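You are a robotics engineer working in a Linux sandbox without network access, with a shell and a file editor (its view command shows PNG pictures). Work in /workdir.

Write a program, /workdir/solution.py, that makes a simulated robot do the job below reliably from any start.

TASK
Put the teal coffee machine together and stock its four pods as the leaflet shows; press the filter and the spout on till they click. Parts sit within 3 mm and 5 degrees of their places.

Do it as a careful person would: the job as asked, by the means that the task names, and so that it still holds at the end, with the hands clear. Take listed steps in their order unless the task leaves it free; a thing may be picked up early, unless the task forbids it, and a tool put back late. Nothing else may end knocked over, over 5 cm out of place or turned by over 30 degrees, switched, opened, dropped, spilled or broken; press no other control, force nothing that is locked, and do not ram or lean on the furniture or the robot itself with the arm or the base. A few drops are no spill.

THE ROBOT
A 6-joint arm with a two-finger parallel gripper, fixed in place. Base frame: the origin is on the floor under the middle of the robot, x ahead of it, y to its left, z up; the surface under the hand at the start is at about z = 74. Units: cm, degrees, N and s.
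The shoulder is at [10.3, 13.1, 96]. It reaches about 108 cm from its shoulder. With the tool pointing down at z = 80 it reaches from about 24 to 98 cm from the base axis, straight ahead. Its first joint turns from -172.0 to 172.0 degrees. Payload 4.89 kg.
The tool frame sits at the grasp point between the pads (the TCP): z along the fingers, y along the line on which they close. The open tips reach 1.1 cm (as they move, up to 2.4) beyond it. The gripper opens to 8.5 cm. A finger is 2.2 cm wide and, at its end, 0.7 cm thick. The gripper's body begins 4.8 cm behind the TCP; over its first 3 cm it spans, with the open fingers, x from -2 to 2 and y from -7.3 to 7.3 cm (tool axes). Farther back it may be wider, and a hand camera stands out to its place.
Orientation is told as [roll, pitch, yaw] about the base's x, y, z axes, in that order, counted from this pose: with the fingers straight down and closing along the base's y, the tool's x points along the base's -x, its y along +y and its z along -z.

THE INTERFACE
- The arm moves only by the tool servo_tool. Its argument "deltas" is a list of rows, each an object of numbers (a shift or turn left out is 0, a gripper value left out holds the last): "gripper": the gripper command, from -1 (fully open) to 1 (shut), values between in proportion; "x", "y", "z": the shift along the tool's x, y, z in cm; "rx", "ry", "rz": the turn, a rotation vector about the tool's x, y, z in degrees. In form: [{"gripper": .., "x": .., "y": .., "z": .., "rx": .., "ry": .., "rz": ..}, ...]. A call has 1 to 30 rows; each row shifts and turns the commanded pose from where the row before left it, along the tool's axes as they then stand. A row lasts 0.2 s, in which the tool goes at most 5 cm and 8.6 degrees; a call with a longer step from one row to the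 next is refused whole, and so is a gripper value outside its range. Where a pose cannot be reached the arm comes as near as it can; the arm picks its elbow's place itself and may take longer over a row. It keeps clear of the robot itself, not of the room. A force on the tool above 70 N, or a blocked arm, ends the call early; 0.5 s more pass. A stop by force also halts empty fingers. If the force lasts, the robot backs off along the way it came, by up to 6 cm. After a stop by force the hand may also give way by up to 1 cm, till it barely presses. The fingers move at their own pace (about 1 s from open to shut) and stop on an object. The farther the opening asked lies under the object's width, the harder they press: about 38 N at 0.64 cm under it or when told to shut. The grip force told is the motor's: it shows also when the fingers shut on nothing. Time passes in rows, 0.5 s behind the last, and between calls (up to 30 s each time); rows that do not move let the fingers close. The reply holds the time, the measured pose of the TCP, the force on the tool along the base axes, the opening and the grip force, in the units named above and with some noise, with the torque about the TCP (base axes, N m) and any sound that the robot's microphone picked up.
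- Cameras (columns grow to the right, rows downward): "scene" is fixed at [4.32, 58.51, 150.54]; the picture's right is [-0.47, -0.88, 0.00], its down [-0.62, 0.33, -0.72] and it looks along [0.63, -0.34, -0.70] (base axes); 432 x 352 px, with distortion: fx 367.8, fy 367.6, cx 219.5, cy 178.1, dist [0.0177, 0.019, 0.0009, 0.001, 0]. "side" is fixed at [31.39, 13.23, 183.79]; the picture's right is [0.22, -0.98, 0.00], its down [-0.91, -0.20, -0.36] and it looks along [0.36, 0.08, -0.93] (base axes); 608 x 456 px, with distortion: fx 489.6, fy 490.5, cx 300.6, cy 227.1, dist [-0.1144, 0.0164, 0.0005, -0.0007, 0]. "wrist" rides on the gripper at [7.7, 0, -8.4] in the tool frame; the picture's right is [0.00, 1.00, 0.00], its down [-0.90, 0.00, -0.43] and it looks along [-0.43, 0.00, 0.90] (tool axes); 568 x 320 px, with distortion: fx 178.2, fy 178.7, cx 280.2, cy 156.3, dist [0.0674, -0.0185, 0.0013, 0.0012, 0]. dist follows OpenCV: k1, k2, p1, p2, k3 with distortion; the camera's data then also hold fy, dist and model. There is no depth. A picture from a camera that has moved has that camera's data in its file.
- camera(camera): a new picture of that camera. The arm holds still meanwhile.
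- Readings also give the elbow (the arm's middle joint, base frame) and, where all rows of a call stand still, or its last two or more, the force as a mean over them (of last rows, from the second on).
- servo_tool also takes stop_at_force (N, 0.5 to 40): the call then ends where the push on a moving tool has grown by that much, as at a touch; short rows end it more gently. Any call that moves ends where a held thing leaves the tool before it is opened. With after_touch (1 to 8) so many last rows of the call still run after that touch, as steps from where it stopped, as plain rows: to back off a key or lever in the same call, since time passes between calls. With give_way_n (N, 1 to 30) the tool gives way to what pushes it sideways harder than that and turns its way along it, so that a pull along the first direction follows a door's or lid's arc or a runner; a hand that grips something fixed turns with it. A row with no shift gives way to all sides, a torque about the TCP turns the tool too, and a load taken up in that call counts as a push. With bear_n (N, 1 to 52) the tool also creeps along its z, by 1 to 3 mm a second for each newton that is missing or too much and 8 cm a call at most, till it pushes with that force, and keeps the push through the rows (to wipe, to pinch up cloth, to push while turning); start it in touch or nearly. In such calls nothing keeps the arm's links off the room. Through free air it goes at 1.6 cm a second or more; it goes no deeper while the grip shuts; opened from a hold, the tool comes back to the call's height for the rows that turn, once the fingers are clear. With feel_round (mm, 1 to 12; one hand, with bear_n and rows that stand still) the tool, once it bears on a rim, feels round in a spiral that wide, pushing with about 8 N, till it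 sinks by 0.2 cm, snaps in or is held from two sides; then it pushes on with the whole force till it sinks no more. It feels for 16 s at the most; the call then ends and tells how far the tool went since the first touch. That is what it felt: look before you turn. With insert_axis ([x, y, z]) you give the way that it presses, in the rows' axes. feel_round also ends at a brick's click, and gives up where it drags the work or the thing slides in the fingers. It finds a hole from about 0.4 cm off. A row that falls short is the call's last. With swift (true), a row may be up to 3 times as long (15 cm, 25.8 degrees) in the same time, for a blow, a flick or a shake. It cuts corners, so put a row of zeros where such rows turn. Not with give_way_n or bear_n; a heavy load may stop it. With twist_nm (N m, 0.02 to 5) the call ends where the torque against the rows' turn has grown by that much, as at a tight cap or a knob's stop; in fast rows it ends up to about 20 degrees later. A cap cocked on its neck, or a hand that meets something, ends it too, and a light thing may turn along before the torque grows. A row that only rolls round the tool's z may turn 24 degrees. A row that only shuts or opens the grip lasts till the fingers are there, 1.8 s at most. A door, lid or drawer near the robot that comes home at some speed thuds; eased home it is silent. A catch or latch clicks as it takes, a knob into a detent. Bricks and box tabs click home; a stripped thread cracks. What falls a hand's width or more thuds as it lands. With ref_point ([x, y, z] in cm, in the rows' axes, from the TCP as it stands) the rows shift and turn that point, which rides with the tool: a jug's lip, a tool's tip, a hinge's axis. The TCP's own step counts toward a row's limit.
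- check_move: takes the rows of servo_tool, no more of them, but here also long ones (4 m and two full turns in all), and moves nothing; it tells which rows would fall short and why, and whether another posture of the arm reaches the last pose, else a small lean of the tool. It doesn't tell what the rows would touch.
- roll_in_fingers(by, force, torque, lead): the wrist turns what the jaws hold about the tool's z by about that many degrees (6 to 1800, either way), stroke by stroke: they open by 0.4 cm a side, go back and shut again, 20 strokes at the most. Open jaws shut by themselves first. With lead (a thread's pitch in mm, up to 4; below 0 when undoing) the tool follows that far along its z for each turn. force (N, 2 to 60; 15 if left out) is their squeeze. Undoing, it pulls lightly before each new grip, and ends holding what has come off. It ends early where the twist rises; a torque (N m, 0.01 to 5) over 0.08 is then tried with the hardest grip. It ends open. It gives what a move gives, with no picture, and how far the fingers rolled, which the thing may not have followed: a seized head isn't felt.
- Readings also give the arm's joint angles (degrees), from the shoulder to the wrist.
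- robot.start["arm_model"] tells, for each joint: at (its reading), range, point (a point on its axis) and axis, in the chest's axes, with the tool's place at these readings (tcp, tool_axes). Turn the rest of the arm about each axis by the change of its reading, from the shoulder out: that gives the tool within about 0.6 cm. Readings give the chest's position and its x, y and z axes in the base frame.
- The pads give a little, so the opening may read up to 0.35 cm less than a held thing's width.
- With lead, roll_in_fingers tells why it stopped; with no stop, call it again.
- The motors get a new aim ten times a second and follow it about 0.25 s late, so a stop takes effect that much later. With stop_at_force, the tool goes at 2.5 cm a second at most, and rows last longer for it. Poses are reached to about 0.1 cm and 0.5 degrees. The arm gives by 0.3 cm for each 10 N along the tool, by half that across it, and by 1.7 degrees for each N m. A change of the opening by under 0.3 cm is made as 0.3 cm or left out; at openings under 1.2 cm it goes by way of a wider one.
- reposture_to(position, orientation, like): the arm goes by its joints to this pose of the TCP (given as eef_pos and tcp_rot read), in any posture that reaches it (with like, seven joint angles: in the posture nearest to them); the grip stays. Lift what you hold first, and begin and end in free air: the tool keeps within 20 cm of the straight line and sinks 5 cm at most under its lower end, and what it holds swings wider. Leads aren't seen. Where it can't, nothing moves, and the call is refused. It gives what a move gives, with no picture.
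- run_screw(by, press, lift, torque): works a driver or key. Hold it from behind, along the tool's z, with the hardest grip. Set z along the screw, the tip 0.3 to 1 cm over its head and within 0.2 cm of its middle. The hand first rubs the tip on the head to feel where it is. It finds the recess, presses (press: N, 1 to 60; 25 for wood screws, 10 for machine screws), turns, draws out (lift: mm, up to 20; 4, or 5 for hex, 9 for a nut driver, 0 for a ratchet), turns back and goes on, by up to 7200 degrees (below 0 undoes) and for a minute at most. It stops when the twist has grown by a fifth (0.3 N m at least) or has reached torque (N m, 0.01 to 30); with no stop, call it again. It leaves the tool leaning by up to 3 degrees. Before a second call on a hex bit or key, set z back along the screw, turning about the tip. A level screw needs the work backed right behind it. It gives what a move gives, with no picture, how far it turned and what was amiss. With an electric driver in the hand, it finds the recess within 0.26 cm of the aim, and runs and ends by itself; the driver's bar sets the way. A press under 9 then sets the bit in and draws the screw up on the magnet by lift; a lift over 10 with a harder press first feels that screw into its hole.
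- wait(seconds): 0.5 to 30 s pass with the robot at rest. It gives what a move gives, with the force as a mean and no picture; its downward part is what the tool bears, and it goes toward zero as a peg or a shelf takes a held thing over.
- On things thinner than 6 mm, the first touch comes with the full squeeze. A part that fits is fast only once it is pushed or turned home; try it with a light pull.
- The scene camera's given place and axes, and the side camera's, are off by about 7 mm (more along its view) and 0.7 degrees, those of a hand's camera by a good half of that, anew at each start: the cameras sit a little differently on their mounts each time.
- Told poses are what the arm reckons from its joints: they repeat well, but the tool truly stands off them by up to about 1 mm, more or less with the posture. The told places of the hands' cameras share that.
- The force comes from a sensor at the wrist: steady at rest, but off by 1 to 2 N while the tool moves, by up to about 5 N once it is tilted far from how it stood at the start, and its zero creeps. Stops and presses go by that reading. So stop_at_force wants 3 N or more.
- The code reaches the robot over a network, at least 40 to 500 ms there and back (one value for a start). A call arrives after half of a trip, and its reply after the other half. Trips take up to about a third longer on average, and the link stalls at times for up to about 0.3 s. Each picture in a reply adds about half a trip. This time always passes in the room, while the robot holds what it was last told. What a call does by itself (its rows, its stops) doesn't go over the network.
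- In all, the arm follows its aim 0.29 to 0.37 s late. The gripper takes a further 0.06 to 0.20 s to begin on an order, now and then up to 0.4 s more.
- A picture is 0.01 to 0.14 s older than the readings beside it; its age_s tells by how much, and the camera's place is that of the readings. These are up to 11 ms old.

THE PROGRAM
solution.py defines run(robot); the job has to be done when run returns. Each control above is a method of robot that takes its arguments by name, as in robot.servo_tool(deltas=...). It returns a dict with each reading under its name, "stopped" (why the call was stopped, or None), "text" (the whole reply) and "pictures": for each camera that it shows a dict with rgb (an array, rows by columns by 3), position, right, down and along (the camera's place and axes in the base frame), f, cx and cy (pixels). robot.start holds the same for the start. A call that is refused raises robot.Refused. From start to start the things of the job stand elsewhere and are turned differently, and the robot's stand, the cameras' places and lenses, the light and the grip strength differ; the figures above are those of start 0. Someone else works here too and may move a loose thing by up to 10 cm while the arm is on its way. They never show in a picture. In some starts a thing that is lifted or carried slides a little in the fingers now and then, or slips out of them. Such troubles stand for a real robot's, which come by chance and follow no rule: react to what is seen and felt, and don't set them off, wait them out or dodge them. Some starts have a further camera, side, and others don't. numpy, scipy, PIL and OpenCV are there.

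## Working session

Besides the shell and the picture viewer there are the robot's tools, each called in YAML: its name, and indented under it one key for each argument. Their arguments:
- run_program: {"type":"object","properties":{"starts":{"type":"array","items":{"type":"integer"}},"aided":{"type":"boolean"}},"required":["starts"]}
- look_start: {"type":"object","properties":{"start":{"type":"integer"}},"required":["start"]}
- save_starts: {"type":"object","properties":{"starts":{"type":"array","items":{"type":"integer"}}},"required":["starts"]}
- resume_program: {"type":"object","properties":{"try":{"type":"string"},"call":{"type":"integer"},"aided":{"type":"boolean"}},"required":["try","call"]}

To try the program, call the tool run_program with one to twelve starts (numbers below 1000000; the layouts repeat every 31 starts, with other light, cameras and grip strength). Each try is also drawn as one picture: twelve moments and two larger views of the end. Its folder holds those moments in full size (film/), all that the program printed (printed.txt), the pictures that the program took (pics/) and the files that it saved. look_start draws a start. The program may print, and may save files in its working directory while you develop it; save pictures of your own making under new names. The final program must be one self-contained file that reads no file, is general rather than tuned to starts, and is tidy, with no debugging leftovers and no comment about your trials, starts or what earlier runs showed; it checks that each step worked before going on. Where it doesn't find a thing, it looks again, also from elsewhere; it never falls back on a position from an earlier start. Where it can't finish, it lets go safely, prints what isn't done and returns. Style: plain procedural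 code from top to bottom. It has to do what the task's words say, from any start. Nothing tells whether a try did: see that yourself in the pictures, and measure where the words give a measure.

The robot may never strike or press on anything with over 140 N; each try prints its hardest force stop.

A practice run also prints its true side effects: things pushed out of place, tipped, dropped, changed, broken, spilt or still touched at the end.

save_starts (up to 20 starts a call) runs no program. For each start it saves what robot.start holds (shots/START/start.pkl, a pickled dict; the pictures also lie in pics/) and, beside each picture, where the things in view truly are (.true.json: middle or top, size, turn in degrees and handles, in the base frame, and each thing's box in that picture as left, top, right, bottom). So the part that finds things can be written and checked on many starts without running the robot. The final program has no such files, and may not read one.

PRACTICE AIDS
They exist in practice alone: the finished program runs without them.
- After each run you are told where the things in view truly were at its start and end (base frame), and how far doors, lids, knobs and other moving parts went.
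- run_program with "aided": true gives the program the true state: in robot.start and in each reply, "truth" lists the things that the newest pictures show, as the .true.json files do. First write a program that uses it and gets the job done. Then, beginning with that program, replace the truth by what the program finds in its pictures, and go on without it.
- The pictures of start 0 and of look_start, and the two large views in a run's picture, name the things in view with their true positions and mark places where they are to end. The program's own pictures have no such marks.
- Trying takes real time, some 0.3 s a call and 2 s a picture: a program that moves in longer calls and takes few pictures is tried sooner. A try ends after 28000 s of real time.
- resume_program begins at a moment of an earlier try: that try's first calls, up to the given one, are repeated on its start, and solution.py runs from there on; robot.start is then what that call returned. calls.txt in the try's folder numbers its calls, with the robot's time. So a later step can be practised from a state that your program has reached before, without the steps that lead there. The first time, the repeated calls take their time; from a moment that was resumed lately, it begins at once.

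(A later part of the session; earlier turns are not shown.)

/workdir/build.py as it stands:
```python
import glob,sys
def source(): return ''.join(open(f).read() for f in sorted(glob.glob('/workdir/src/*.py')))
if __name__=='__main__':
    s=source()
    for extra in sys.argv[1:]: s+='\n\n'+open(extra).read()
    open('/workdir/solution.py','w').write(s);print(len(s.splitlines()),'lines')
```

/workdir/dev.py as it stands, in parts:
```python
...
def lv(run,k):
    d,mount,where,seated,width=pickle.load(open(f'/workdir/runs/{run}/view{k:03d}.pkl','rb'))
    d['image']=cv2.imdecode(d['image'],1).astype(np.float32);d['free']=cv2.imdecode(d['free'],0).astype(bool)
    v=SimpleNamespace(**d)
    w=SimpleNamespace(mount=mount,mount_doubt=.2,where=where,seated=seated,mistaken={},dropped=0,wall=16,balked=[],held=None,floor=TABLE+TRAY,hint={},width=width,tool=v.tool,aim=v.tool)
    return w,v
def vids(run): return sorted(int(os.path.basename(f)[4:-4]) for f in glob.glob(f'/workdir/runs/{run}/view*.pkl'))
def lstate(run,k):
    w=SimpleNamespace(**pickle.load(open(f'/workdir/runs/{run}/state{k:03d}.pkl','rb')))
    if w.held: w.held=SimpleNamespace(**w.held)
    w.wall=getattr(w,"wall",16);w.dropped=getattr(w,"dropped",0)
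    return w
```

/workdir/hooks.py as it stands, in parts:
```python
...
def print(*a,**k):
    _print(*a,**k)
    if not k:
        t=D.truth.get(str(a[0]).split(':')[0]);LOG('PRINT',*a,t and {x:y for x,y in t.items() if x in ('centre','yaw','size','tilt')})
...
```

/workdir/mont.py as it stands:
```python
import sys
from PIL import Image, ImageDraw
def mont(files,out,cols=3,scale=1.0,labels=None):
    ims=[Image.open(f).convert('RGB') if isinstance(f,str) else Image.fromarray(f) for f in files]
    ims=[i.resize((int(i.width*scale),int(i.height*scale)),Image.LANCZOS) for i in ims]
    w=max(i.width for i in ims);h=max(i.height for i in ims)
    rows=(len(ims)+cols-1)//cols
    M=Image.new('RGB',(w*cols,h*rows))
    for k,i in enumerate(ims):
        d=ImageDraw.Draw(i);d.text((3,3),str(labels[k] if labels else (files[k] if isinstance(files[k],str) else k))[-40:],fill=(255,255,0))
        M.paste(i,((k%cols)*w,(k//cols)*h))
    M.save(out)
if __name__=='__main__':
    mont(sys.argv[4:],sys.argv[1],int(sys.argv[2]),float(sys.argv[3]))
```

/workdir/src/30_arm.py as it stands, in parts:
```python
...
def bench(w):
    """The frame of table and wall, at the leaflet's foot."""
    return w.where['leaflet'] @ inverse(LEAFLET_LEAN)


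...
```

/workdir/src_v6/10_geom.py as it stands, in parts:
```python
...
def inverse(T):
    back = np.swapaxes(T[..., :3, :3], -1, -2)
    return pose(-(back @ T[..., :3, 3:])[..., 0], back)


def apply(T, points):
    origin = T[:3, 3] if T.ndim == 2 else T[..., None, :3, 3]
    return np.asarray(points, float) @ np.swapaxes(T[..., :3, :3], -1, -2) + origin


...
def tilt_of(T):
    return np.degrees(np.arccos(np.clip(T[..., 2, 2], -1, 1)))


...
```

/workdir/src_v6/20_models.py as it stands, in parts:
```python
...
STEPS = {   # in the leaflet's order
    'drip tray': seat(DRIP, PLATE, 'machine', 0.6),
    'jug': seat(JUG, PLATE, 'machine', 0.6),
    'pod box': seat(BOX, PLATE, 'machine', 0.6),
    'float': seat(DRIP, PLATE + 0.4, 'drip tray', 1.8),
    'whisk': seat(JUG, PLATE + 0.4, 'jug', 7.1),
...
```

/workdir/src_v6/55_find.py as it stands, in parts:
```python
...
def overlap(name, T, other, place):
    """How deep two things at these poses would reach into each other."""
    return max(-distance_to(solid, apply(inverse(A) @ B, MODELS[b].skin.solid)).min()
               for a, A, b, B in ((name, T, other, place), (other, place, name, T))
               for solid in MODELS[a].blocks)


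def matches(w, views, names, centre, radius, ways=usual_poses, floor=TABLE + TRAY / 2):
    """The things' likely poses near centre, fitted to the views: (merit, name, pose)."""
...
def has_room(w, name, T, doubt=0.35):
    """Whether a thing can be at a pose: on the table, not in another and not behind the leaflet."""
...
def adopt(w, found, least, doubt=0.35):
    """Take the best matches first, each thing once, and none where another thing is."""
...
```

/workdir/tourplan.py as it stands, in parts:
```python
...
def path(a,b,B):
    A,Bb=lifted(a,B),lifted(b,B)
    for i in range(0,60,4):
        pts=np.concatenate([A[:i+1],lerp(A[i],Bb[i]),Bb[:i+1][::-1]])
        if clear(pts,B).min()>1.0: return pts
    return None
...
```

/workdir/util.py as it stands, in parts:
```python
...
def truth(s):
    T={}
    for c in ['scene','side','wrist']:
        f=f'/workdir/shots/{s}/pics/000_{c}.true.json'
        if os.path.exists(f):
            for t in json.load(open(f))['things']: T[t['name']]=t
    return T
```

```bash
cd /workdir && cat src/40_camera.py src/55_find.py
```

```text
# ---------------------------------------------------------------- the hand camera


def project(w, view, points):
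    """Pixels of points in a view, and whether the view shows them clear of the hand."""
    local = apply(inverse(view.tool @ w.mount), points)
    depth = np.maximum(local[..., 2], 0.4 * length(local))
    x, y = local[..., 0] / depth, local[..., 1] / depth
    k1, k2, p1, p2, k3 = view.distortion
    rr = x * x + y * y
    stretch = 1 + rr * (k1 + rr * (k2 + rr * k3))
    u = (x * stretch + 2 * p1 * x * y + p2 * (rr + 2 * x * x)) * view.lens[0, 0] + view.lens[0, 2]
    v = (y * stretch + 2 * p2 * x * y + p1 * (rr + 2 * y * y)) * view.lens[1, 1] + view.lens[1, 2]
    rows, columns = view.free.shape
    shown = view.free[v.round().clip(0, rows - 1).astype(int), u.round().clip(0, columns - 1).astype(int)]
    return np.stack([u, v], -1).astype(np.float32), shown & (depth == local[..., 2])


def eye_of(w, view):
    return (view.tool @ w.mount)[:3, 3]


def sample(image, pixels):
    return cv2.remap(image, pixels, None, cv2.INTER_LINEAR, borderMode=cv2.BORDER_REPLICATE)


def view_from(w, picture):
    """A picture of the hand camera, with the tool's pose and the pixels the hand leaves free."""
    rows, columns = picture['rgb'].shape[:2]
    lens = np.array([[picture['f'], 0, picture['cx']],
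                     [0, picture.get('fy', picture['f']), picture['cy']], [0, 0, 1]])
    distortion = np.array(picture.get('dist', np.zeros(5)), float)
    grid = np.mgrid[0.5:rows:2, 0.5:columns:2][::-1].reshape(2, -1).T
    rays = unit(np.c_[cv2.undistortPoints(grid[:, None], lens, distortion)[:, 0], np.ones(len(grid))])
    balls = hand_balls(round(w.width, 1))
    centres = apply(inverse(w.mount), balls[:, :3])
    seen = centres[:, 2] > balls[:, 3] * 0.5
    limits = np.sqrt((length(centres) ** 2 - (balls[:, 3] + w.mount_doubt) ** 2).clip(0))
    covered = (rays @ centres[seen].T > limits[seen]).any(1).reshape((rows + 1) // 2, -1)
    free = cv2.resize((~covered).astype(np.uint8), (columns, rows), interpolation=cv2.INTER_NEAREST)
    free = cv2.erode(free, np.ones((5, 5)), borderValue=0).astype(bool)
    image = cv2.GaussianBlur(picture['rgb'].astype(np.float32), (0, 0), 0.5)
    return SimpleNamespace(tool=w.tool, lens=lens, distortion=distortion, free=free, image=image,
                           load={w.held.name: w.tool @ w.held.pose} if w.held else {})


def look(w):
    return view_from(w, w.robot.camera(camera='wrist')['pictures']['wrist'])


def hidden(eye, points, where):
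    """Which points the things at these poses hide from the eye."""
    out = np.zeros(len(points), bool)
    if not len(points):
        return out
    middle = points.mean(0)
    spread = length(points - middle).max()
    for name, T in where.items():
        thing = MODELS[name]
        centre = apply(T, thing.centre)
        share = np.clip((centre - middle) @ (eye - middle) / length(eye - middle) ** 2, 0, 1)
        if length(middle + share * (eye - middle) - centre) < thing.radius + spread:
            back = inverse(T)
            for solid in thing.blocks:
                if solid.colour != 'clear':
                    out[~out] = hidden_by(solid, apply(back, eye), apply(back, points[~out]))
    return out


def look_at(w, point, distance, elevation, unlike=(), side=None, wrist=None, ignore=()):
    """Move the camera to where it sees a point from about that far and that high, and look.

    It keeps away from the directions of the views in unlike, near the direction side and
    near the wrist angle wrist."""
    azimuth, rise, scale, roll = [a.ravel() for a in np.meshgrid(
        np.arange(0, 360, 30), np.clip(elevation + np.array([0, -12, 12, -25, 25, -40]), 12, 89),
        [1, 1.25, 1.6], np.arange(0, 360, 30))]
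    facing = turn(Z, azimuth) @ turn(Y, 90.0 + rise) @ turn(Z, roll)
    towards = facing[:, :, 2]
    eyes = point - towards * (distance * scale)[:, None]
    tools = pose(eyes, facing @ turn(X, -8.0)) @ inverse(w.mount)
    joints, able = joints_for(tools)
    cost = (np.abs(rise - elevation) / 12 + 4 * (scale - 1) + 1.5 * (1 + tools[:, 2, 2])
            + np.abs(joints - joints_for(w.aim)[0]) @ [0.5, 0.5, 0.3, 0.3, 0.3, 0.3])
    for view in unlike:
        cost += 5 * np.exp(8 * (towards @ unit(point - eye_of(w, view)) - 1))
    if side is not None:
        cost += 8 * (1 + towards @ side)
    if wrist is not None:
        cost += 2 * np.abs(joints[:, 5] - np.radians(wrist))
    order = np.argsort(cost)
    order = order[able[order]][:600]
    others = {name: T for name, T in w.where.items() if name not in ignore}
    order = order[clearance(w, tools[order], w.width, load_points(w)) > 2.0]
    for k in sorted(order[:150], key=lambda k: hidden(eyes[k], point[None], others)[0])[:4]:
        if travel(w, tools[k]):
            return look(w)
    raise OutOfReach('no place to look from can be reached')


def look_round(w, point, distance, elevations):
    """Views of a point from different sides, as many of them as can be had."""
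    views = []
    for elevation in elevations:
        with suppress(OutOfReach):
            views.append(look_at(w, point, distance, elevation, views, ignore=w.where))
    return views


def calibrate(w, views, names):
    """Fit the camera's seat on the hand, so that all views agree on where the things are."""
    scale = np.r_[0.4, 0.4, 0.8, 0.5, 0.5, 0.5, np.tile([1, 1, 0.3, 0.3, 0.3, 3], len(names))]
    total = np.zeros(len(scale))
    for first in (True, False, False, False):
        normal, pull = np.eye(len(scale)), -total
        for k, name in enumerate(names, 1):
            T = w.where[name]
            for view in views:
                own = T
                if first and name == 'machine':
                    own = refine(w, [view], name, T, [0.5, 0.5, 0.4, 0.7, 0.7, 1])
                seen = edge_profiles(w, view, name, own, 3)
                if seen:
                    offset, trust = nearest_edges(seen)
                    offset += (seen.slope * (seen.points - apply(T @ inverse(own), seen.points))).sum(1)
                    camera = view.tool @ w.mount
                    effect = np.zeros((len(offset), len(scale)))
                    effect[:, :6] = -levers(seen, camera[:3, 3]) @ np.kron(np.eye(2), camera[:3, :3])
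                    effect[:, 6 * k:6 * k + 6] = levers(seen, T[:3, 3])
                    weighted = 0.25 * (effect * scale).T * trust
                    normal, pull = normal + weighted @ effect * scale, pull + weighted @ offset
        step = np.linalg.solve(normal, pull)
        total = total + step
        steps = (scale * step).reshape(-1, 6)
        w.mount = w.mount @ nudged(np.eye(4), steps[0])
        w.where.update({name: nudged(w.where[name], step) for name, step in zip(names, steps[1:])})


def overlap(name, T, other, place):
    """How deep two things at these poses would reach into each other."""
    return max(-distance_to(solid, apply(inverse(A) @ B, MODELS[b].skin.solid)).min()
               for a, A, b, B in ((name, T, other, place), (other, place, name, T))
               for solid in MODELS[a].blocks)


def matches(w, views, names, centre, radius, ways=usual_poses, floor=TABLE + TRAY / 2):
    """The things' likely poses near centre, fitted to the views: (merit, name, pose)."""
    found, tried = [], dict.fromkeys(names, 0)
    for score, name, T in candidates(w, views, names, centre, radius, ways, floor) if views else ():
        tried[name] += 1
        if score > 0.1 and tried[name] <= 6:
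            size, lean = MODELS[name].radius, 4 if ways is resting_poses or name == 'spout' else 0.7
            spread = [max(0.3, size / 20)] * 2 + [0.2 + lean / 30, lean, lean, min(4, 40 / size)]
            T = refine(w, views, name, T, spread)
            fit, pixels = likeness(w, views, name, T)
            sunk = max(TABLE - apply(T, MODELS[name].corners)[:, 2].min(), 0) * (name in STEPS)
            found.append((fit * np.sqrt(score) * pixels / np.hypot(pixels, min(25 * size, 150)) / (1 + sunk), name, T))
    return found


def markings(w, views, name, T):
    """How well the views bear out the part's marks at a pose; below 0 if they are missing."""
    if name == 'tank':
        return 2 * likeness(w, views, 'socket', T)[0] - 0.2
    depths = []
    for at, normal, aside, shade in MARKS.get(name, ()):
        points = apply(T, np.array(at) + np.outer(np.arange(-6, 7) / 4, aside) + 0.04 * normal)
        for view in views:
            if unit(eye_of(w, view) - points[6]) @ T[:3, :3] @ normal > 0.3:
                pixels, shown = unhidden(w, view, name, T, points)
                light = (sample(view.image, pixels[None])[0].sum(1) + 15) ** -shade
                if shown[4:9].all():
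                    depths.append(1 - min(1, (light[4:9] / np.minimum(light[:5], light[8:])).min()))
    return (sum(depths) - 0.1 * len(depths)) / (len(depths) + 2)


def best_fit(w, views, name, T):
    """A part's pose, tried at various leans and in every way round that fills the same space."""
    def fitted(start):
        fit = refine(w, views, name, start, [0.4, 0.4, 0.4, 6, 6, 5])
        fit = refine(w, views, name, fit, [0.15, 0.15, 0.15, 2, 2, 2])
        return likeness(w, views, name, fit)[0] + markings(w, views, name, fit), fit

    thing, flips = MODELS[name], [np.eye(3)]
    size = np.ptp(thing.corners, axis=0)
    for flip in Rotation.create_group('O').as_matrix():
        known = [np.abs(spin[:3, :3] - other.T @ flip).max() < 0.1 for other in flips for spin in spins(thing.turns)]
        if not any(known) and (np.abs(np.abs(flip) @ size - size) < 0.3 * size).all():
            flips.append(flip)
    leans = turn(np.r_[[Z], np.eye(3), -np.eye(3)], np.array([0] + [22] * 6))
    for turns, pivot in (((np.array(flips)[:, None] @ leans).reshape(-1, 3, 3), thing.centre),
                         (flips, thing.balance), (flips, thing.centre), (leans, thing.centre)):
        starts = T @ pose(pivot) @ pose(rotation=turns) @ pose(-pivot)
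        scores, fits = map(np.array, zip(*map(fitted, starts)))
        T = fits[np.argmax(scores + 0.04 * (angle_between(fits, T) < 45) + 0.02 * (np.arange(len(fits)) == 0))]
    return T


def note_place(w, name, T):
    """Keep where a thing is.  What is seated on the machine goes with the machine."""
    w.where[name] = T
    if name == 'machine':
        w.where.update({part: T @ place for part, place in w.seated.items()})


def encloses(name, T, point):
    """Whether a point lies within a thing's outer bounds."""
    thing = MODELS[name]
    return (np.abs(apply(inverse(T), point) - thing.centre) < np.ptp(thing.corners, axis=0) / 2).all()


def has_room(w, name, T, doubt=0.35):
    """Whether a thing can be at a pose: on the table, not in another and not behind the leaflet."""
    thing = MODELS[name]
    middle = apply(T, thing.centre)
    if 'leaflet' in w.where and name != 'leaflet':
        x, y, z = apply(inverse(w.where['leaflet']) @ T, thing.corners).T
        (left, right), (front, back) = TABLE_TOP
        along, deep, _ = apply(inverse(bench(w)), middle)
        if ((np.abs(x) < 20) & (z < -1)).any() or not (left - 2 < along < right + 2 and front < deep < back + 4):
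            return False
    for other, place in w.where.items():
        near = length(place[:3, 3] - T[:3, 3]) < 2 * (thing.radius + MODELS[other].radius)
        if near and other != name and not (name == 'machine' and other in w.seated):
            inside, around = encloses(other, place, middle), encloses(name, T, apply(place, MODELS[other].centre))
            nested = inside and (other in ('hood', 'tank') and name != 'filter' or around and other not in w.seated)
            if nested and other != 'machine' or overlap(name, T, other, place) > doubt:
                return False
    return True


def adopt(w, found, least, doubt=0.35):
    """Take the best matches first, each thing once, and none where another thing is."""
    taken = []
    for merit, name, T in sorted(found, key=lambda item: -item[0]):
        if merit > least and name not in taken and has_room(w, name, T, doubt):
            note_place(w, name, T)
            taken.append(name)
    return taken


def table_spots(w, step, inset):
    """A grid of points on the table."""
    xs, ys = [np.arange(low + inset, high - inset + 0.1, step) for low, high in TABLE_TOP]
    return apply(bench(w), [(x, y, 0) for x in xs for y in ys]) * [1, 1, 0] + TABLE * Z


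def sightings(w, views, name, centre, radius):
    """Where near centre the views suggest that a thing rests, on the table or the machine, best first."""
    if name in STEPS:
        found = matches(w, views, [name], centre, radius, resting_poses)
        if length((centre - w.where['machine'][:3, 3])[:2]) < radius + 18:
            found += matches(w, views, [name], centre, radius, resting_poses, TABLE + PLATE + 0.2)
    else:
        found = matches(w, views, [name], centre, radius, floor=TABLE)
    return sorted([item for item in found if has_room(w, name, item[2], 0.8)], key=lambda item: -item[0])


def best_sighting(w, views, name, centre):
    """The one match near centre that close views bear out best, in a list; empty if there is none."""
    found = sightings(w, views, name, centre, 5)[:1]
    if not found or name not in STEPS:
        return found
    merit, _, T = found[0]
    fitted = best_fit(w, views, name, T)
    gain = (likeness(w, views, name, fitted)[0] + 0.05) / (likeness(w, views, name, T)[0] + 0.05)
    return [(merit * gain, name, fitted)]


def wedged_sighting(w, views, name, centre):
    """The best matches near centre of a part that is caught on others: (merit, name, pose).

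    A match loses merit for what it would hide of the known things and yet shows."""
    def support(where):
        scene = SimpleNamespace(mount=w.mount, where=where)
        return sum((fit - 0.3) * pixels for fit, pixels in (likeness(scene, views, *item) for item in where.items()))

    def merit(T):
        pixels = sum(7 * thing.radius * view.lens[0, 0] / length(eye_of(w, view) - T[:3, 3]) for view in views)
        return (support({**w.where, name: T}) - without) / pixels if has_room(w, name, T, 0.8) else -1

    def distinct(poses, count):
        kept = np.zeros((0, 4, 4))
        for T in poses:
            near = length(apply(kept, [thing.centre])[:, 0] - apply(T, thing.centre)) < 2
            if (near & (kept[:, :3, 2] @ T[:3, 2] > 0.8)).sum() < 2 and len(kept) < count:
                points = apply(T, thing.skin.solid)
                if abs(min(room_for(w, points[None], 0.0)[0], points[:, 2].min() - TABLE)) < 1.2:
                    kept = np.r_[kept, [T]]
        return kept

    thing, without = MODELS[name], support(w.where)
    found = distinct([T for _, _, T in candidates(w, views, [name], centre, 12, wedged_poses, TABLE)], 400)
    found = [refine(w, views, name, T, [0.4, 0.4, 0.5, 8, 8, 6]) for T in found]
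    found = distinct(sorted(found, key=lambda T: -likeness(w, views, name, T)[0]), 60)
    fits = [best_fit(w, views, name, T) for T in sorted(found, key=merit)[-3:]]
    return [(merit(T), name, T) for T in fits]


def scan(w, name, spots):
    """Look round these spots for a thing.  Returns the views that show it, or None."""
    thing = MODELS[name]
    seen, checked, doubtful = [], [w.mistaken.pop(name)] if name in w.mistaken else [], []
    for spot in spots:
        seen = seen[-3:] + look_round(w, spot + 3 * Z, 24 + thing.radius, [85] if seen else [85, 60])
        for merit, _, T in sightings(w, seen, name, spot, 18)[:2]:
            centre = apply(T, thing.centre)
            if merit > 0.07 and all(length(centre - c) > 3 for c in checked):
                checked.append(centre)
                views = look_round(w, centre, 16 + 1.2 * thing.radius, [80, 55, 55]) or seen
                found = best_sighting(w, views, name, centre)
                if adopt(w, found, 0.25):
                    return views
                doubtful += [(item[0] - length(centre - spots[0]) / 500, item, views) for item in found]
        if spot is spots[0] and name not in w.where:
            views = look_round(w, spot + 8 * Z, 28, [85, 65, 65, 65])
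            found = wedged_sighting(w, views, name, spot) if views else []
            if adopt(w, found, 0.35, 0.8):
                return views
            doubtful += [(item[0], item, views) for item in found]
    for _, item, views in sorted(doubtful, key=lambda entry: -entry[0]):
        if adopt(w, [item], 0.13, 0.8):
            return views
    return None


def search(w, name, near, everywhere=True):
    """Look for a thing round a point, then all over the table, keeping above what isn't found yet."""
    spots = table_spots(w, 17, 8)
    spots = spots[np.argsort(length(spots - near))] if everywhere else []
    lost = [name] + [part for part in STEPS if part not in w.where and not (w.held and w.held.name == part)]
    if not w.held and clearance(w, w.aim[None], WIDEST)[0] > 1:
        set_opening(w, WIDEST)      # out of the middle of the picture
    floor, w.floor = w.floor, TABLE + min(2 * max(MODELS[part].radius for part in lost), 15)
    try:
        return scan(w, name, [near * [1, 1, 0] + TABLE * Z, *spots])
    finally:
        w.floor = floor


def review(w, view, skip=()):
    """Find again whatever this view shows to have left its place."""
    for name in [name for name in w.where if name not in w.seated and name not in skip]:
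        thing, T = MODELS[name], w.where[name]
        shown = unhidden(w, view, name, T, apply(T, thing.skin.at))[1].mean()
        if shown > 0.2 and length(eye_of(w, view) - T[:3, 3]) < 30 + thing.radius:
            fitted = refine(w, [view], name, T, [0.15, 0.15, 0.1, 0.2, 0.2, 1])
            if likeness(w, [view], name, fitted)[0] < 0.2:
                search(w, name, apply(T, thing.centre), everywhere=False)


def survey(w):
    """Find the machine and the leaflet, calibrate the camera on the machine, and find the parts."""
    views, outward = [], (w.aim[:3, 3] - SHOULDER) * [1, 1, 0]
    slide(w, shifted(w.aim, max(48 - length(outward), 0) * unit(outward) + max(TABLE + 36 - w.aim[2, 3], 0) * Z), 3)
    for bearings, least in (((-38, 0, 38), 0.2), ((76, 19, -19, -76), 0.1)):
        for bearing in bearings:
            if travel(w, pose(rotation=turn(Z, bearing)) @ pose((52, 0, TABLE + 36), turn(Y, -20) @ DOWNWARD)):
                views.append(look(w))
        for name in ('machine', 'leaflet'):
            adopt(w, matches(w, views, [name], (55, 0), 70, floor=TABLE), least)
        if len(w.where) == 2:
            break
    else:
        raise Trouble('the machine and its leaflet were not both found')

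    w.floor = TABLE + 16
    for _ in range(4):
        middle, close = apply(w.where['machine'], 4 * Z), []
        for wrist, elevation in ((-110, 60), (0, 85), (110, 60), (0, 45)):
            close.append(look_at(w, middle, 27, elevation, close, wrist=wrist, ignore=['machine']))
        adopt(w, matches(w, close, ['machine'], middle, 14, floor=TABLE), 0.1)
        told_mount = w.mount
        calibrate(w, close, ['machine'])
        if min(likeness(w, [view], 'machine', w.where['machine'])[0] for view in close) > 0.35:
            break
        w.mount = told_mount

    found, beside = [], apply(inverse(bench(w)), middle)[0]
    for side in (-1, 1):
        tray = [view for x, y in ((28, -26), (28, -10), (41, -8), (41, -24))
                for view in look_round(w, apply(bench(w), (beside + side * x, y, 4)), 26, [85])]
        found += matches(w, tray, list(STEPS), apply(bench(w), (beside + side * 34, -18, 0)), 27)
        close += tray
    adopt(w, found, 0.11)
    calibrate(w, close, [name for name in w.where if name != 'leaflet'])
    adopt(w, matches(w, views + close, ['leaflet'], bench(w)[:3, 3], 6, floor=TABLE), 0.15)
    w.mount_doubt = 0.2
    for name in sorted(set(STEPS) - set(w.where), key=lambda name: (-MODELS[name].radius, name)):
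        guesses = [(merit, T[:3, 3]) for spot in table_spots(w, 30, 8)
                   for merit, _, T in matches(w, views + close, [name], spot, 16) if has_room(w, name, T)]
        w.hint[name] = max(guesses + [(0.05, middle)], key=lambda guess: guess[0])[1]
        search(w, name, w.hint[name])
    w.floor = TABLE + TRAY
```

```bash
cd /workdir && export OMP_NUM_THREADS=1 && python3 build.py hooks.py && ls runs | tail -40 | tr '\n' ' ' && (timeout 550 python3 e21.py 022_start385 022_start394 022_start395 022_start396 022_start398 > e21a.txt 2>&1 & timeout 550 python3 e21.py 022_start399 022_start400 022_start401 022_start402 022_start403 > e21b.txt 2>&1; wait; cat e21a.txt e21b.txt)
```

```text
2009 lines
017_start358 017_start371 018_start371 019_start347 019_start372 019_start373 019_start374 019_start375 019_start376 019_start377 019_start378 019_start379 019_start380 019_start381 019_start382 020_start372 021_start379 021_start383 021_start384 021_start385 021_start386 021_start387 021_start388 021_start389 021_start390 021_start391 021_start392 021_start393 022_start385 022_start386 022_start394 022_start395 022_start396 022_start397 022_start398 022_start399 022_start400 022_start401 022_start402 022_start403 022_start385 8 
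022_start394 8 
022_start395 8 filter m0.25 alt0.06 d0.0 tilt0; spout m0.53 alt0.27 d0.0 tilt10
022_start396 7 jug m0.14 alt0.15 d9.0 tilt0; pod box m0.15 alt0.17 d77.1 tilt1; MISSING filter [np.float64(0.08), np.float64(0.08)]; red pod m0.16 alt0.08 d0.0 tilt0
022_start398 8 float m0.32 alt0.27 d0.0 tilt0; green pod m0.14 alt0.08 d0.1 tilt0
022_start399 7 cup grid m0.40 alt0.17 d0.6 tilt0
022_start400 8 MISSING float [np.float64(0.24), np.float64(0.17)]; spout m0.19 alt0.24 d0.0 tilt68
022_start401 9 
022_start402 8 spout m0.23 alt0.34 d0.0 tilt70
022_start403 8 
```

```bash
cd /workdir && for s in 396 400 402; do echo == $s; head -c 1500 runs/022_start$s/log.txt | cut -c1-220; echo; ls runs/022_start$s/view*.pkl | head -24 | sed 's/.*view//;s/.pkl//' | tr '\n' ' '; echo; done; ls runs/022_start396 | grep -v pkl
```

```text
== 396
[35] survey {'machine': 'err [-0.07  0.05 -0.04] yaw -0.3', 'leaflet': '', 'pod box': 'err [-0.06  0.08 -0.06] yaw 0.2'}
[35] ===== drip tray clock 86.7 real 122
[37]   confirm True [  0.62 571.62] moved [0.06 0.02 0.08] z 74.35 err [ 0.01  0.05 -0.05] yaw 0.1
[37]   plan {'direct': True} cost 2.1 width 5.8 skew 0 tcp [ 0.   -1.52  3.45] pick tilt 8 put tilt 8 cpu 1.1
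[40]   confirm True [  0.66 655.71] moved [-0.04 -0.02 -0.03] z 74.32 err [-0.03  0.03 -0.08] yaw -0.1
[45]   picked w 5.81 held-plan [ 0.03  0.02  0.02  0.25 -0.32  0.51] err [-0.03  0.03 -0.14] yaw -0.3
[48]   hold [ 0.01 -0.01 -0.02  0.02 -0.14 -0.03] [  0.66 611.04] w 5.81 err [-0.03  0.01 -0.14] yaw -0.1
[48]   machine True [-0.04 -0.    0.03 -0.01  0.05 -0.02] [   0.67 2042.48] err [-0.04  0.04 -0.  ] yaw -0.3
[51]     3 stop_at=5 F [0.3, 0.4, 2.2] M [-0.13, 0.08, 0.01] w 5.81 at [-0.05  0.01 -0.06] | stopped in row 3: FORCE
[51]   let go at [-0.05  0.01 -0.06] tilt 0.4 F [0.3, 0.4, 2.2]
[56]   machine True [ 0.01  0.02 -0.02 -0.01 -0.02  0.02] [   0.48 1849.54] err [-0.05  0.03 -0.02] yaw -0.3
[56]   sits True seen [-0.02  0.02 -0.07  0.55 -0.43  0.33] TRUE off seat [-0.01 -0.03  0.03]
[56] ===== jug clock 154.5 real 1815
[58]   confirm True [  0.67 350.44] moved [-0.01 -0.01  0.06] z 74.39 err [-0.07  0.03 -0.  ]
[58]   plan {'direct': True} cost 1.1 width 5.8 skew 0 tcp [0.  0.  6.8] pick tilt 0 put tilt 0 cpu 0.4
[61]   confirm True [  0.61 457.69] moved [ 0.01  0.02 -0.02] z 74.37 err [-0.06  0.05 -0.

003 005 007 009 011 013 015 017 019 021 023 025 027 029 031 033 035 037 040 044 048 054 056 058 
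== 400
[31] survey {'machine': 'err [-0.01 -0.04  0.09] yaw 0.3', 'leaflet': '', 'purple pod': 'err [0.   0.03 0.11]'}
[31] ===== drip tray clock 74.6 real 1722
[33]   confirm True [  0.69 625.14] moved [ 0.02 -0.    0.04] z 74.44 err [ 0.06 -0.03  0.04] yaw 0.0
[33]   plan {'direct': True} cost 2.1 width 5.8 skew 0 tcp [ 0.   -1.52  3.45] pick tilt 8 put tilt 8 cpu 1.0
[37]   confirm True [  0.63 604.76] moved [-0.03  0.   -0.04] z 74.39 err [ 0.03 -0.03 -0.01] yaw 0.0
[42]   picked w 5.8 held-plan [-0.03 -0.    0.02 -0.25 -0.34  0.03] err [-0.05 -0.03  0.01] yaw -0.1
[45]   hold [ 0.01 -0.   -0.02 -0.   -0.08  0.01] [  0.68 568.35] w 5.8 err [-0.02  0.04  0.05] yaw 0.2
[45]   machine True [-0.02  0.    0.01 -0.04  0.02  0.01] [   0.66 2070.47] err [ 0.01 -0.04  0.1 ] yaw 0.3
[47]     15 stop_at=5 F [-0.3, -0.4, 1.8] M [0.08, -0.07, 0.02] w 5.8 at [ 0.04  0.09 -0.02] | stopped in row 15: FORCE
[47]   let go at [ 0.04  0.09 -0.02] tilt 0.2 F [-0.3, -0.4, 1.8]
[53]   machine True [-0.01  0.01 -0.04  0.04  0.05 -0.04] [   0.51 1526.8 ] err [ 0.01 -0.05  0.07] yaw 0.2
[53]   sits True seen [ 0.06  0.05  0.01  0.06 -0.29  0.17] TRUE off seat [ 0.05  0.03 -0.04]
[53] ===== jug clock 142.9 real 1796
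[55]   confirm True [  0.73 349.97] moved [-0.01 -0.02  0.01] z 74.51 err [-0.02 -0.06  0.12]
[55]   plan {'direct': True} cost 1.1 width 5.8 skew 0 tcp [0.  0.  6.8] pick tilt 0 put tilt 0 cpu 0.4
[58]   confirm True [  0.51 412.67] moved [ 0.01  0.04 -0.09] z 74.42 err [-0.02 -0.01  0.03]
[6

003 005 007 009 011 013 015 017 019 021 023 025 027 029 031 033 037 041 045 050 053 055 058 062 
== 402
[31] survey {'machine': 'err [-0.01 -0.1   0.02] yaw 0.3', 'leaflet': '', 'purple pod': 'err [-0.07 -0.11  0.04]'}
[31] ===== drip tray clock 72.0 real 1729
[33]   confirm True [  0.67 624.82] moved [0.07 0.04 0.04] z 74.39 err [ 0.08 -0.02 -0.01] yaw -0.4
[33]   plan {'direct': True} cost 2.1 width 5.8 skew 0 tcp [ 0.   -1.52  3.45] pick tilt 7 put tilt 8 cpu 1.0
[36]   confirm True [  0.68 642.8 ] moved [-0.02 -0.02 -0.06] z 74.33 err [ 0.06 -0.05 -0.07] yaw -0.4
[41]   picked w 5.8 held-plan [-0.13  0.03  0.03  0.12 -0.69  0.16] err [ 0.01 -0.02  0.  ] yaw -0.5
[45]   hold [ 0.01 -0.01 -0.   -0.   -0.07 -0.03] [  0.77 594.89] w 5.8 err [-0.02 -0.13 -0.04] yaw -0.3
[45]   machine True [-0.03 -0.01  0.02 -0.03  0.06 -0.05] [   0.72 2093.14] err [-0.03 -0.08  0.05] yaw 0.3
[48]     3 stop_at=5 F [-1.0, 0.7, 0.6] M [-0.1, -0.15, 0.03] w 5.8 at [ 0.04 -0.01 -0.11] | stopped in row 3: FORCE
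[48]   let go at [ 0.04 -0.01 -0.11] tilt 0.3 F [-1.0, 0.7, 0.6]
[53]   machine True [ 0.    0.03 -0.01 -0.03  0.03  0.02] [   0.61 2249.29] err [ 0.01 -0.06  0.04] yaw 0.3
[53]   sits True seen [ 0.03 -0.01 -0.13  1.11 -0.45  0.11] TRUE off seat [-0.04  0.05 -0.04]
[53] ===== jug clock 138.0 real 1816
[55]   confirm True [  0.76 347.56] moved [-0.04  0.03  0.03] z 74.47 err [ 0.09 -0.07  0.08]
[55]   plan {'direct': True} cost 1.1 width 5.8 skew 0 tcp [ 0.  -0.6  6.8] pick tilt 0 put tilt 0 cpu 0.4
[58]   confirm True [  0.74 450.73] moved [ 0.01 -0.   -0.  ] z 74.46 err [ 0.09 -0.07  0.07]

003 005 007 009 011 013 015 017 019 021 023 025 027 029 031 033 036 040 045 051 053 055 058 062 
calls.txt
film
film.png
log.txt
pics
printed.txt
solution.py
```

```bash
cd /workdir && export OMP_NUM_THREADS=1 && cat dev.py | head -30 && cat > e77.py <<'EOF'
exec(open('/workdir/dev.py').read())
run=sys.argv[1]
ids=vids(run)
W=[lv(run,i) for i in ids[:15]];w=W[-1][0];V=[v for _,v in W];t=time.time()
w.where={n:w.where[n] for n in ('machine','leaflet')};w.mount_doubt=.5
middle=apply(w.where['machine'],4*Z);beside=apply(inverse(bench(w)),middle)[0];found=[]
for side,tray in ((-1,V[7:11]),(1,V[11:15])):
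    found+=matches(w,tray,list(STEPS),apply(bench(w),(beside+side*34,-18,0)),27)
print(adopt(w,found,.11))
st=lstate(run,min(int(os.path.basename(f)[5:-4]) for f in glob.glob(f'runs/{run}/state*')))
for n in ('float','spout'):
    print(n,'in run',st.where[n][:3,3],tilt_of(st.where[n]),V[-1].truth.get(n,{}).get('centre'))
    for a in sorted([a for a in found if a[1]==n],key=lambda a:-a[0])[:5]: print('  ',round(a[0],2),a[2][:3,3],tilt_of(a[2]).round(),has_room(w,n,a[2]),[o for o in w.where if o!=n and overlap(n,a[2],o,w.where[o])>0.35])
for n in w.where: print(n,w.where[n][:3,3],tilt_of(w.where[n]).round(),[round(a[0],2) for a in found if a[2] is w.where[n]])
EOF
python3 e77.py 022_start400
```

```text
import pickle,sys,time,glob,json,os
sys.path.insert(0,'/workdir')
from build import source
exec(compile(source(),'prog','exec'))
from mont import mont
import util
NAMES={'teal coffee machine':'machine','drip tray':'drip tray','red float':'float','cup grid':'cup grid','grey pod box':'pod box','grey box lid':'box lid','frother jug':'jug','frother whisk':'whisk','round frother lid':'round lid','clear water tank':'tank','black tank lid':'tank lid','brew unit':'brew unit','teal machine hood':'hood','gold coffee pod':'gold pod','purple coffee pod':'purple pod','green coffee pod':'green pod'}
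def true_where(s):
    return {NAMES[k]:pose([*t['centre'][:2],t['foot_top_z'][0]],turn(Z,t['yaw'])) for k,t in util.truth(s%31).items()}
def load_views(path):
    mount,log=pickle.load(open(path,'rb'))
    w=SimpleNamespace(mount=mount,mount_doubt=.5,where={},held=None,floor=TABLE+TRAY,seated={},hint={})
    V=[]
    for p,w.tool,w.width in log: V.append(view_from(w,p))
    w.aim=w.tool
    return w,V
def rgb(v,mask=True):
    im=v.image.clip(0,255).astype(np.uint8).copy()
    if mask:
        c,_=cv2.findContours(v.free.astype(np.uint8),cv2.RETR_LIST,cv2.CHAIN_APPROX_NONE);cv2.drawContours(im,c,-1,(0,255,0),1)
    return im
def shot_view(s,c):
    p=util.load_pic(f'/workdir/shots/{s}/pics/000_{c}')
    T=pose(p['position'],Rotation.from_matrix(np.array([p['right'],p['down'],p['along']]).T).as_matrix())
    w=SimpleNamespace(mount=np.eye(4),tool=T,width=8.5,mount_doubt=.5,where={},held=None,floor=TABLE+TRAY,seated={},hint={})
    if c=='wrist':
        w.mount=pose([7.68,0,-8.46],np.array([[0,1,0],[-.9028,0,-.4301],[-.4301,0,.9028]]).T);w.tool=T@inverse(w.mount)
        return w,view_from(w,p)
    w.mount=pose([0,0,100]);w.tool=T@inverse(w.mount)
    return w,view_from(w,p)
['purple pod', 'box lid', 'pod box', 'jug', 'tank lid', 'round lid', 'hood', 'cup grid', 'red pod', 'drip tray', 'brew unit', 'green pod', 'gold pod', 'filter', 'whisk', 'tank', 'spout']
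float in run [69.12  6.08 73.99] 0.05129739907109788 None
   0.24 [ 48.55 -67.41  74.13] 0.0 False ['red pod']
   0.17 [ 48.69 -67.38  76.88] 180.0 False ['red pod']
   0.13 [ 48.5  -65.36  74.96] 90.0 False ['red pod']
   0.11 [69.05  6.06 74.08] 0.0 True []
   0.07 [69.01  6.03 76.78] 180.0 True []
spout in run [ 58.87 -18.82  75.95] 69.42649778278584 None
   0.24 [ 57.09 -62.28  75.39] 4.0 False []
   0.22 [ 57.38 -62.19  75.8 ] 6.0 False ['hood']
   0.22 [ 55.17 -64.48  75.76] 2.0 False ['hood']
   0.21 [ 59.78 -62.47  75.49] 6.0 False ['hood']
   0.2 [ 59.45 -66.4   76.16] 5.0 False ['hood']
machine [ 49.76 -39.57  74.06] 0.0 []
leaflet [ 84.63 -14.75  87.04] 60.0 []
purple pod [ 49.18 -59.78  74.39] 0.0 [np.float64(0.58)]
box lid [67.74 -8.28 74.39] 0.0 [np.float64(0.57)]
pod box [67.55  0.26 74.4 ] 0.0 [np.float64(0.55)]
jug [57.59 -3.27 74.47] 0.0 [np.float64(0.54)]
tank lid [ 56.86 -79.04  74.37] 0.0 [np.float64(0.54)]
round lid [ 68.39 -16.6   74.32] 0.0 [np.float64(0.53)]
hood [ 58.44 -64.6   74.43] 0.0 [np.float64(0.53)]
cup grid [46.17 -4.47 74.44] 0.0 [np.float64(0.51)]
red pod [ 48.66 -67.02  74.32] 0.0 [np.float64(0.51)]
drip tray [ 47.81 -17.03  74.25] 1.0 [np.float64(0.5)]
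brew unit [ 70.84 -62.72  74.42] 1.0 [np.float64(0.48)]
green pod [ 48.73 -80.21  74.33] 0.0 [np.float64(0.46)]
gold pod [ 47.36 -74.09  74.45] 0.0 [np.float64(0.42)]
filter [ 56.9  -85.26  74.24] 0.0 [np.float64(0.35)]
whisk [ 57.96 -12.03  74.42] 0.0 [np.float64(0.34)]
tank [ 69.24 -76.08  74.49] 0.0 [np.float64(0.32)]
spout [ 58.86 -18.86  75.85] 68.0 [np.float64(0.19)]
```

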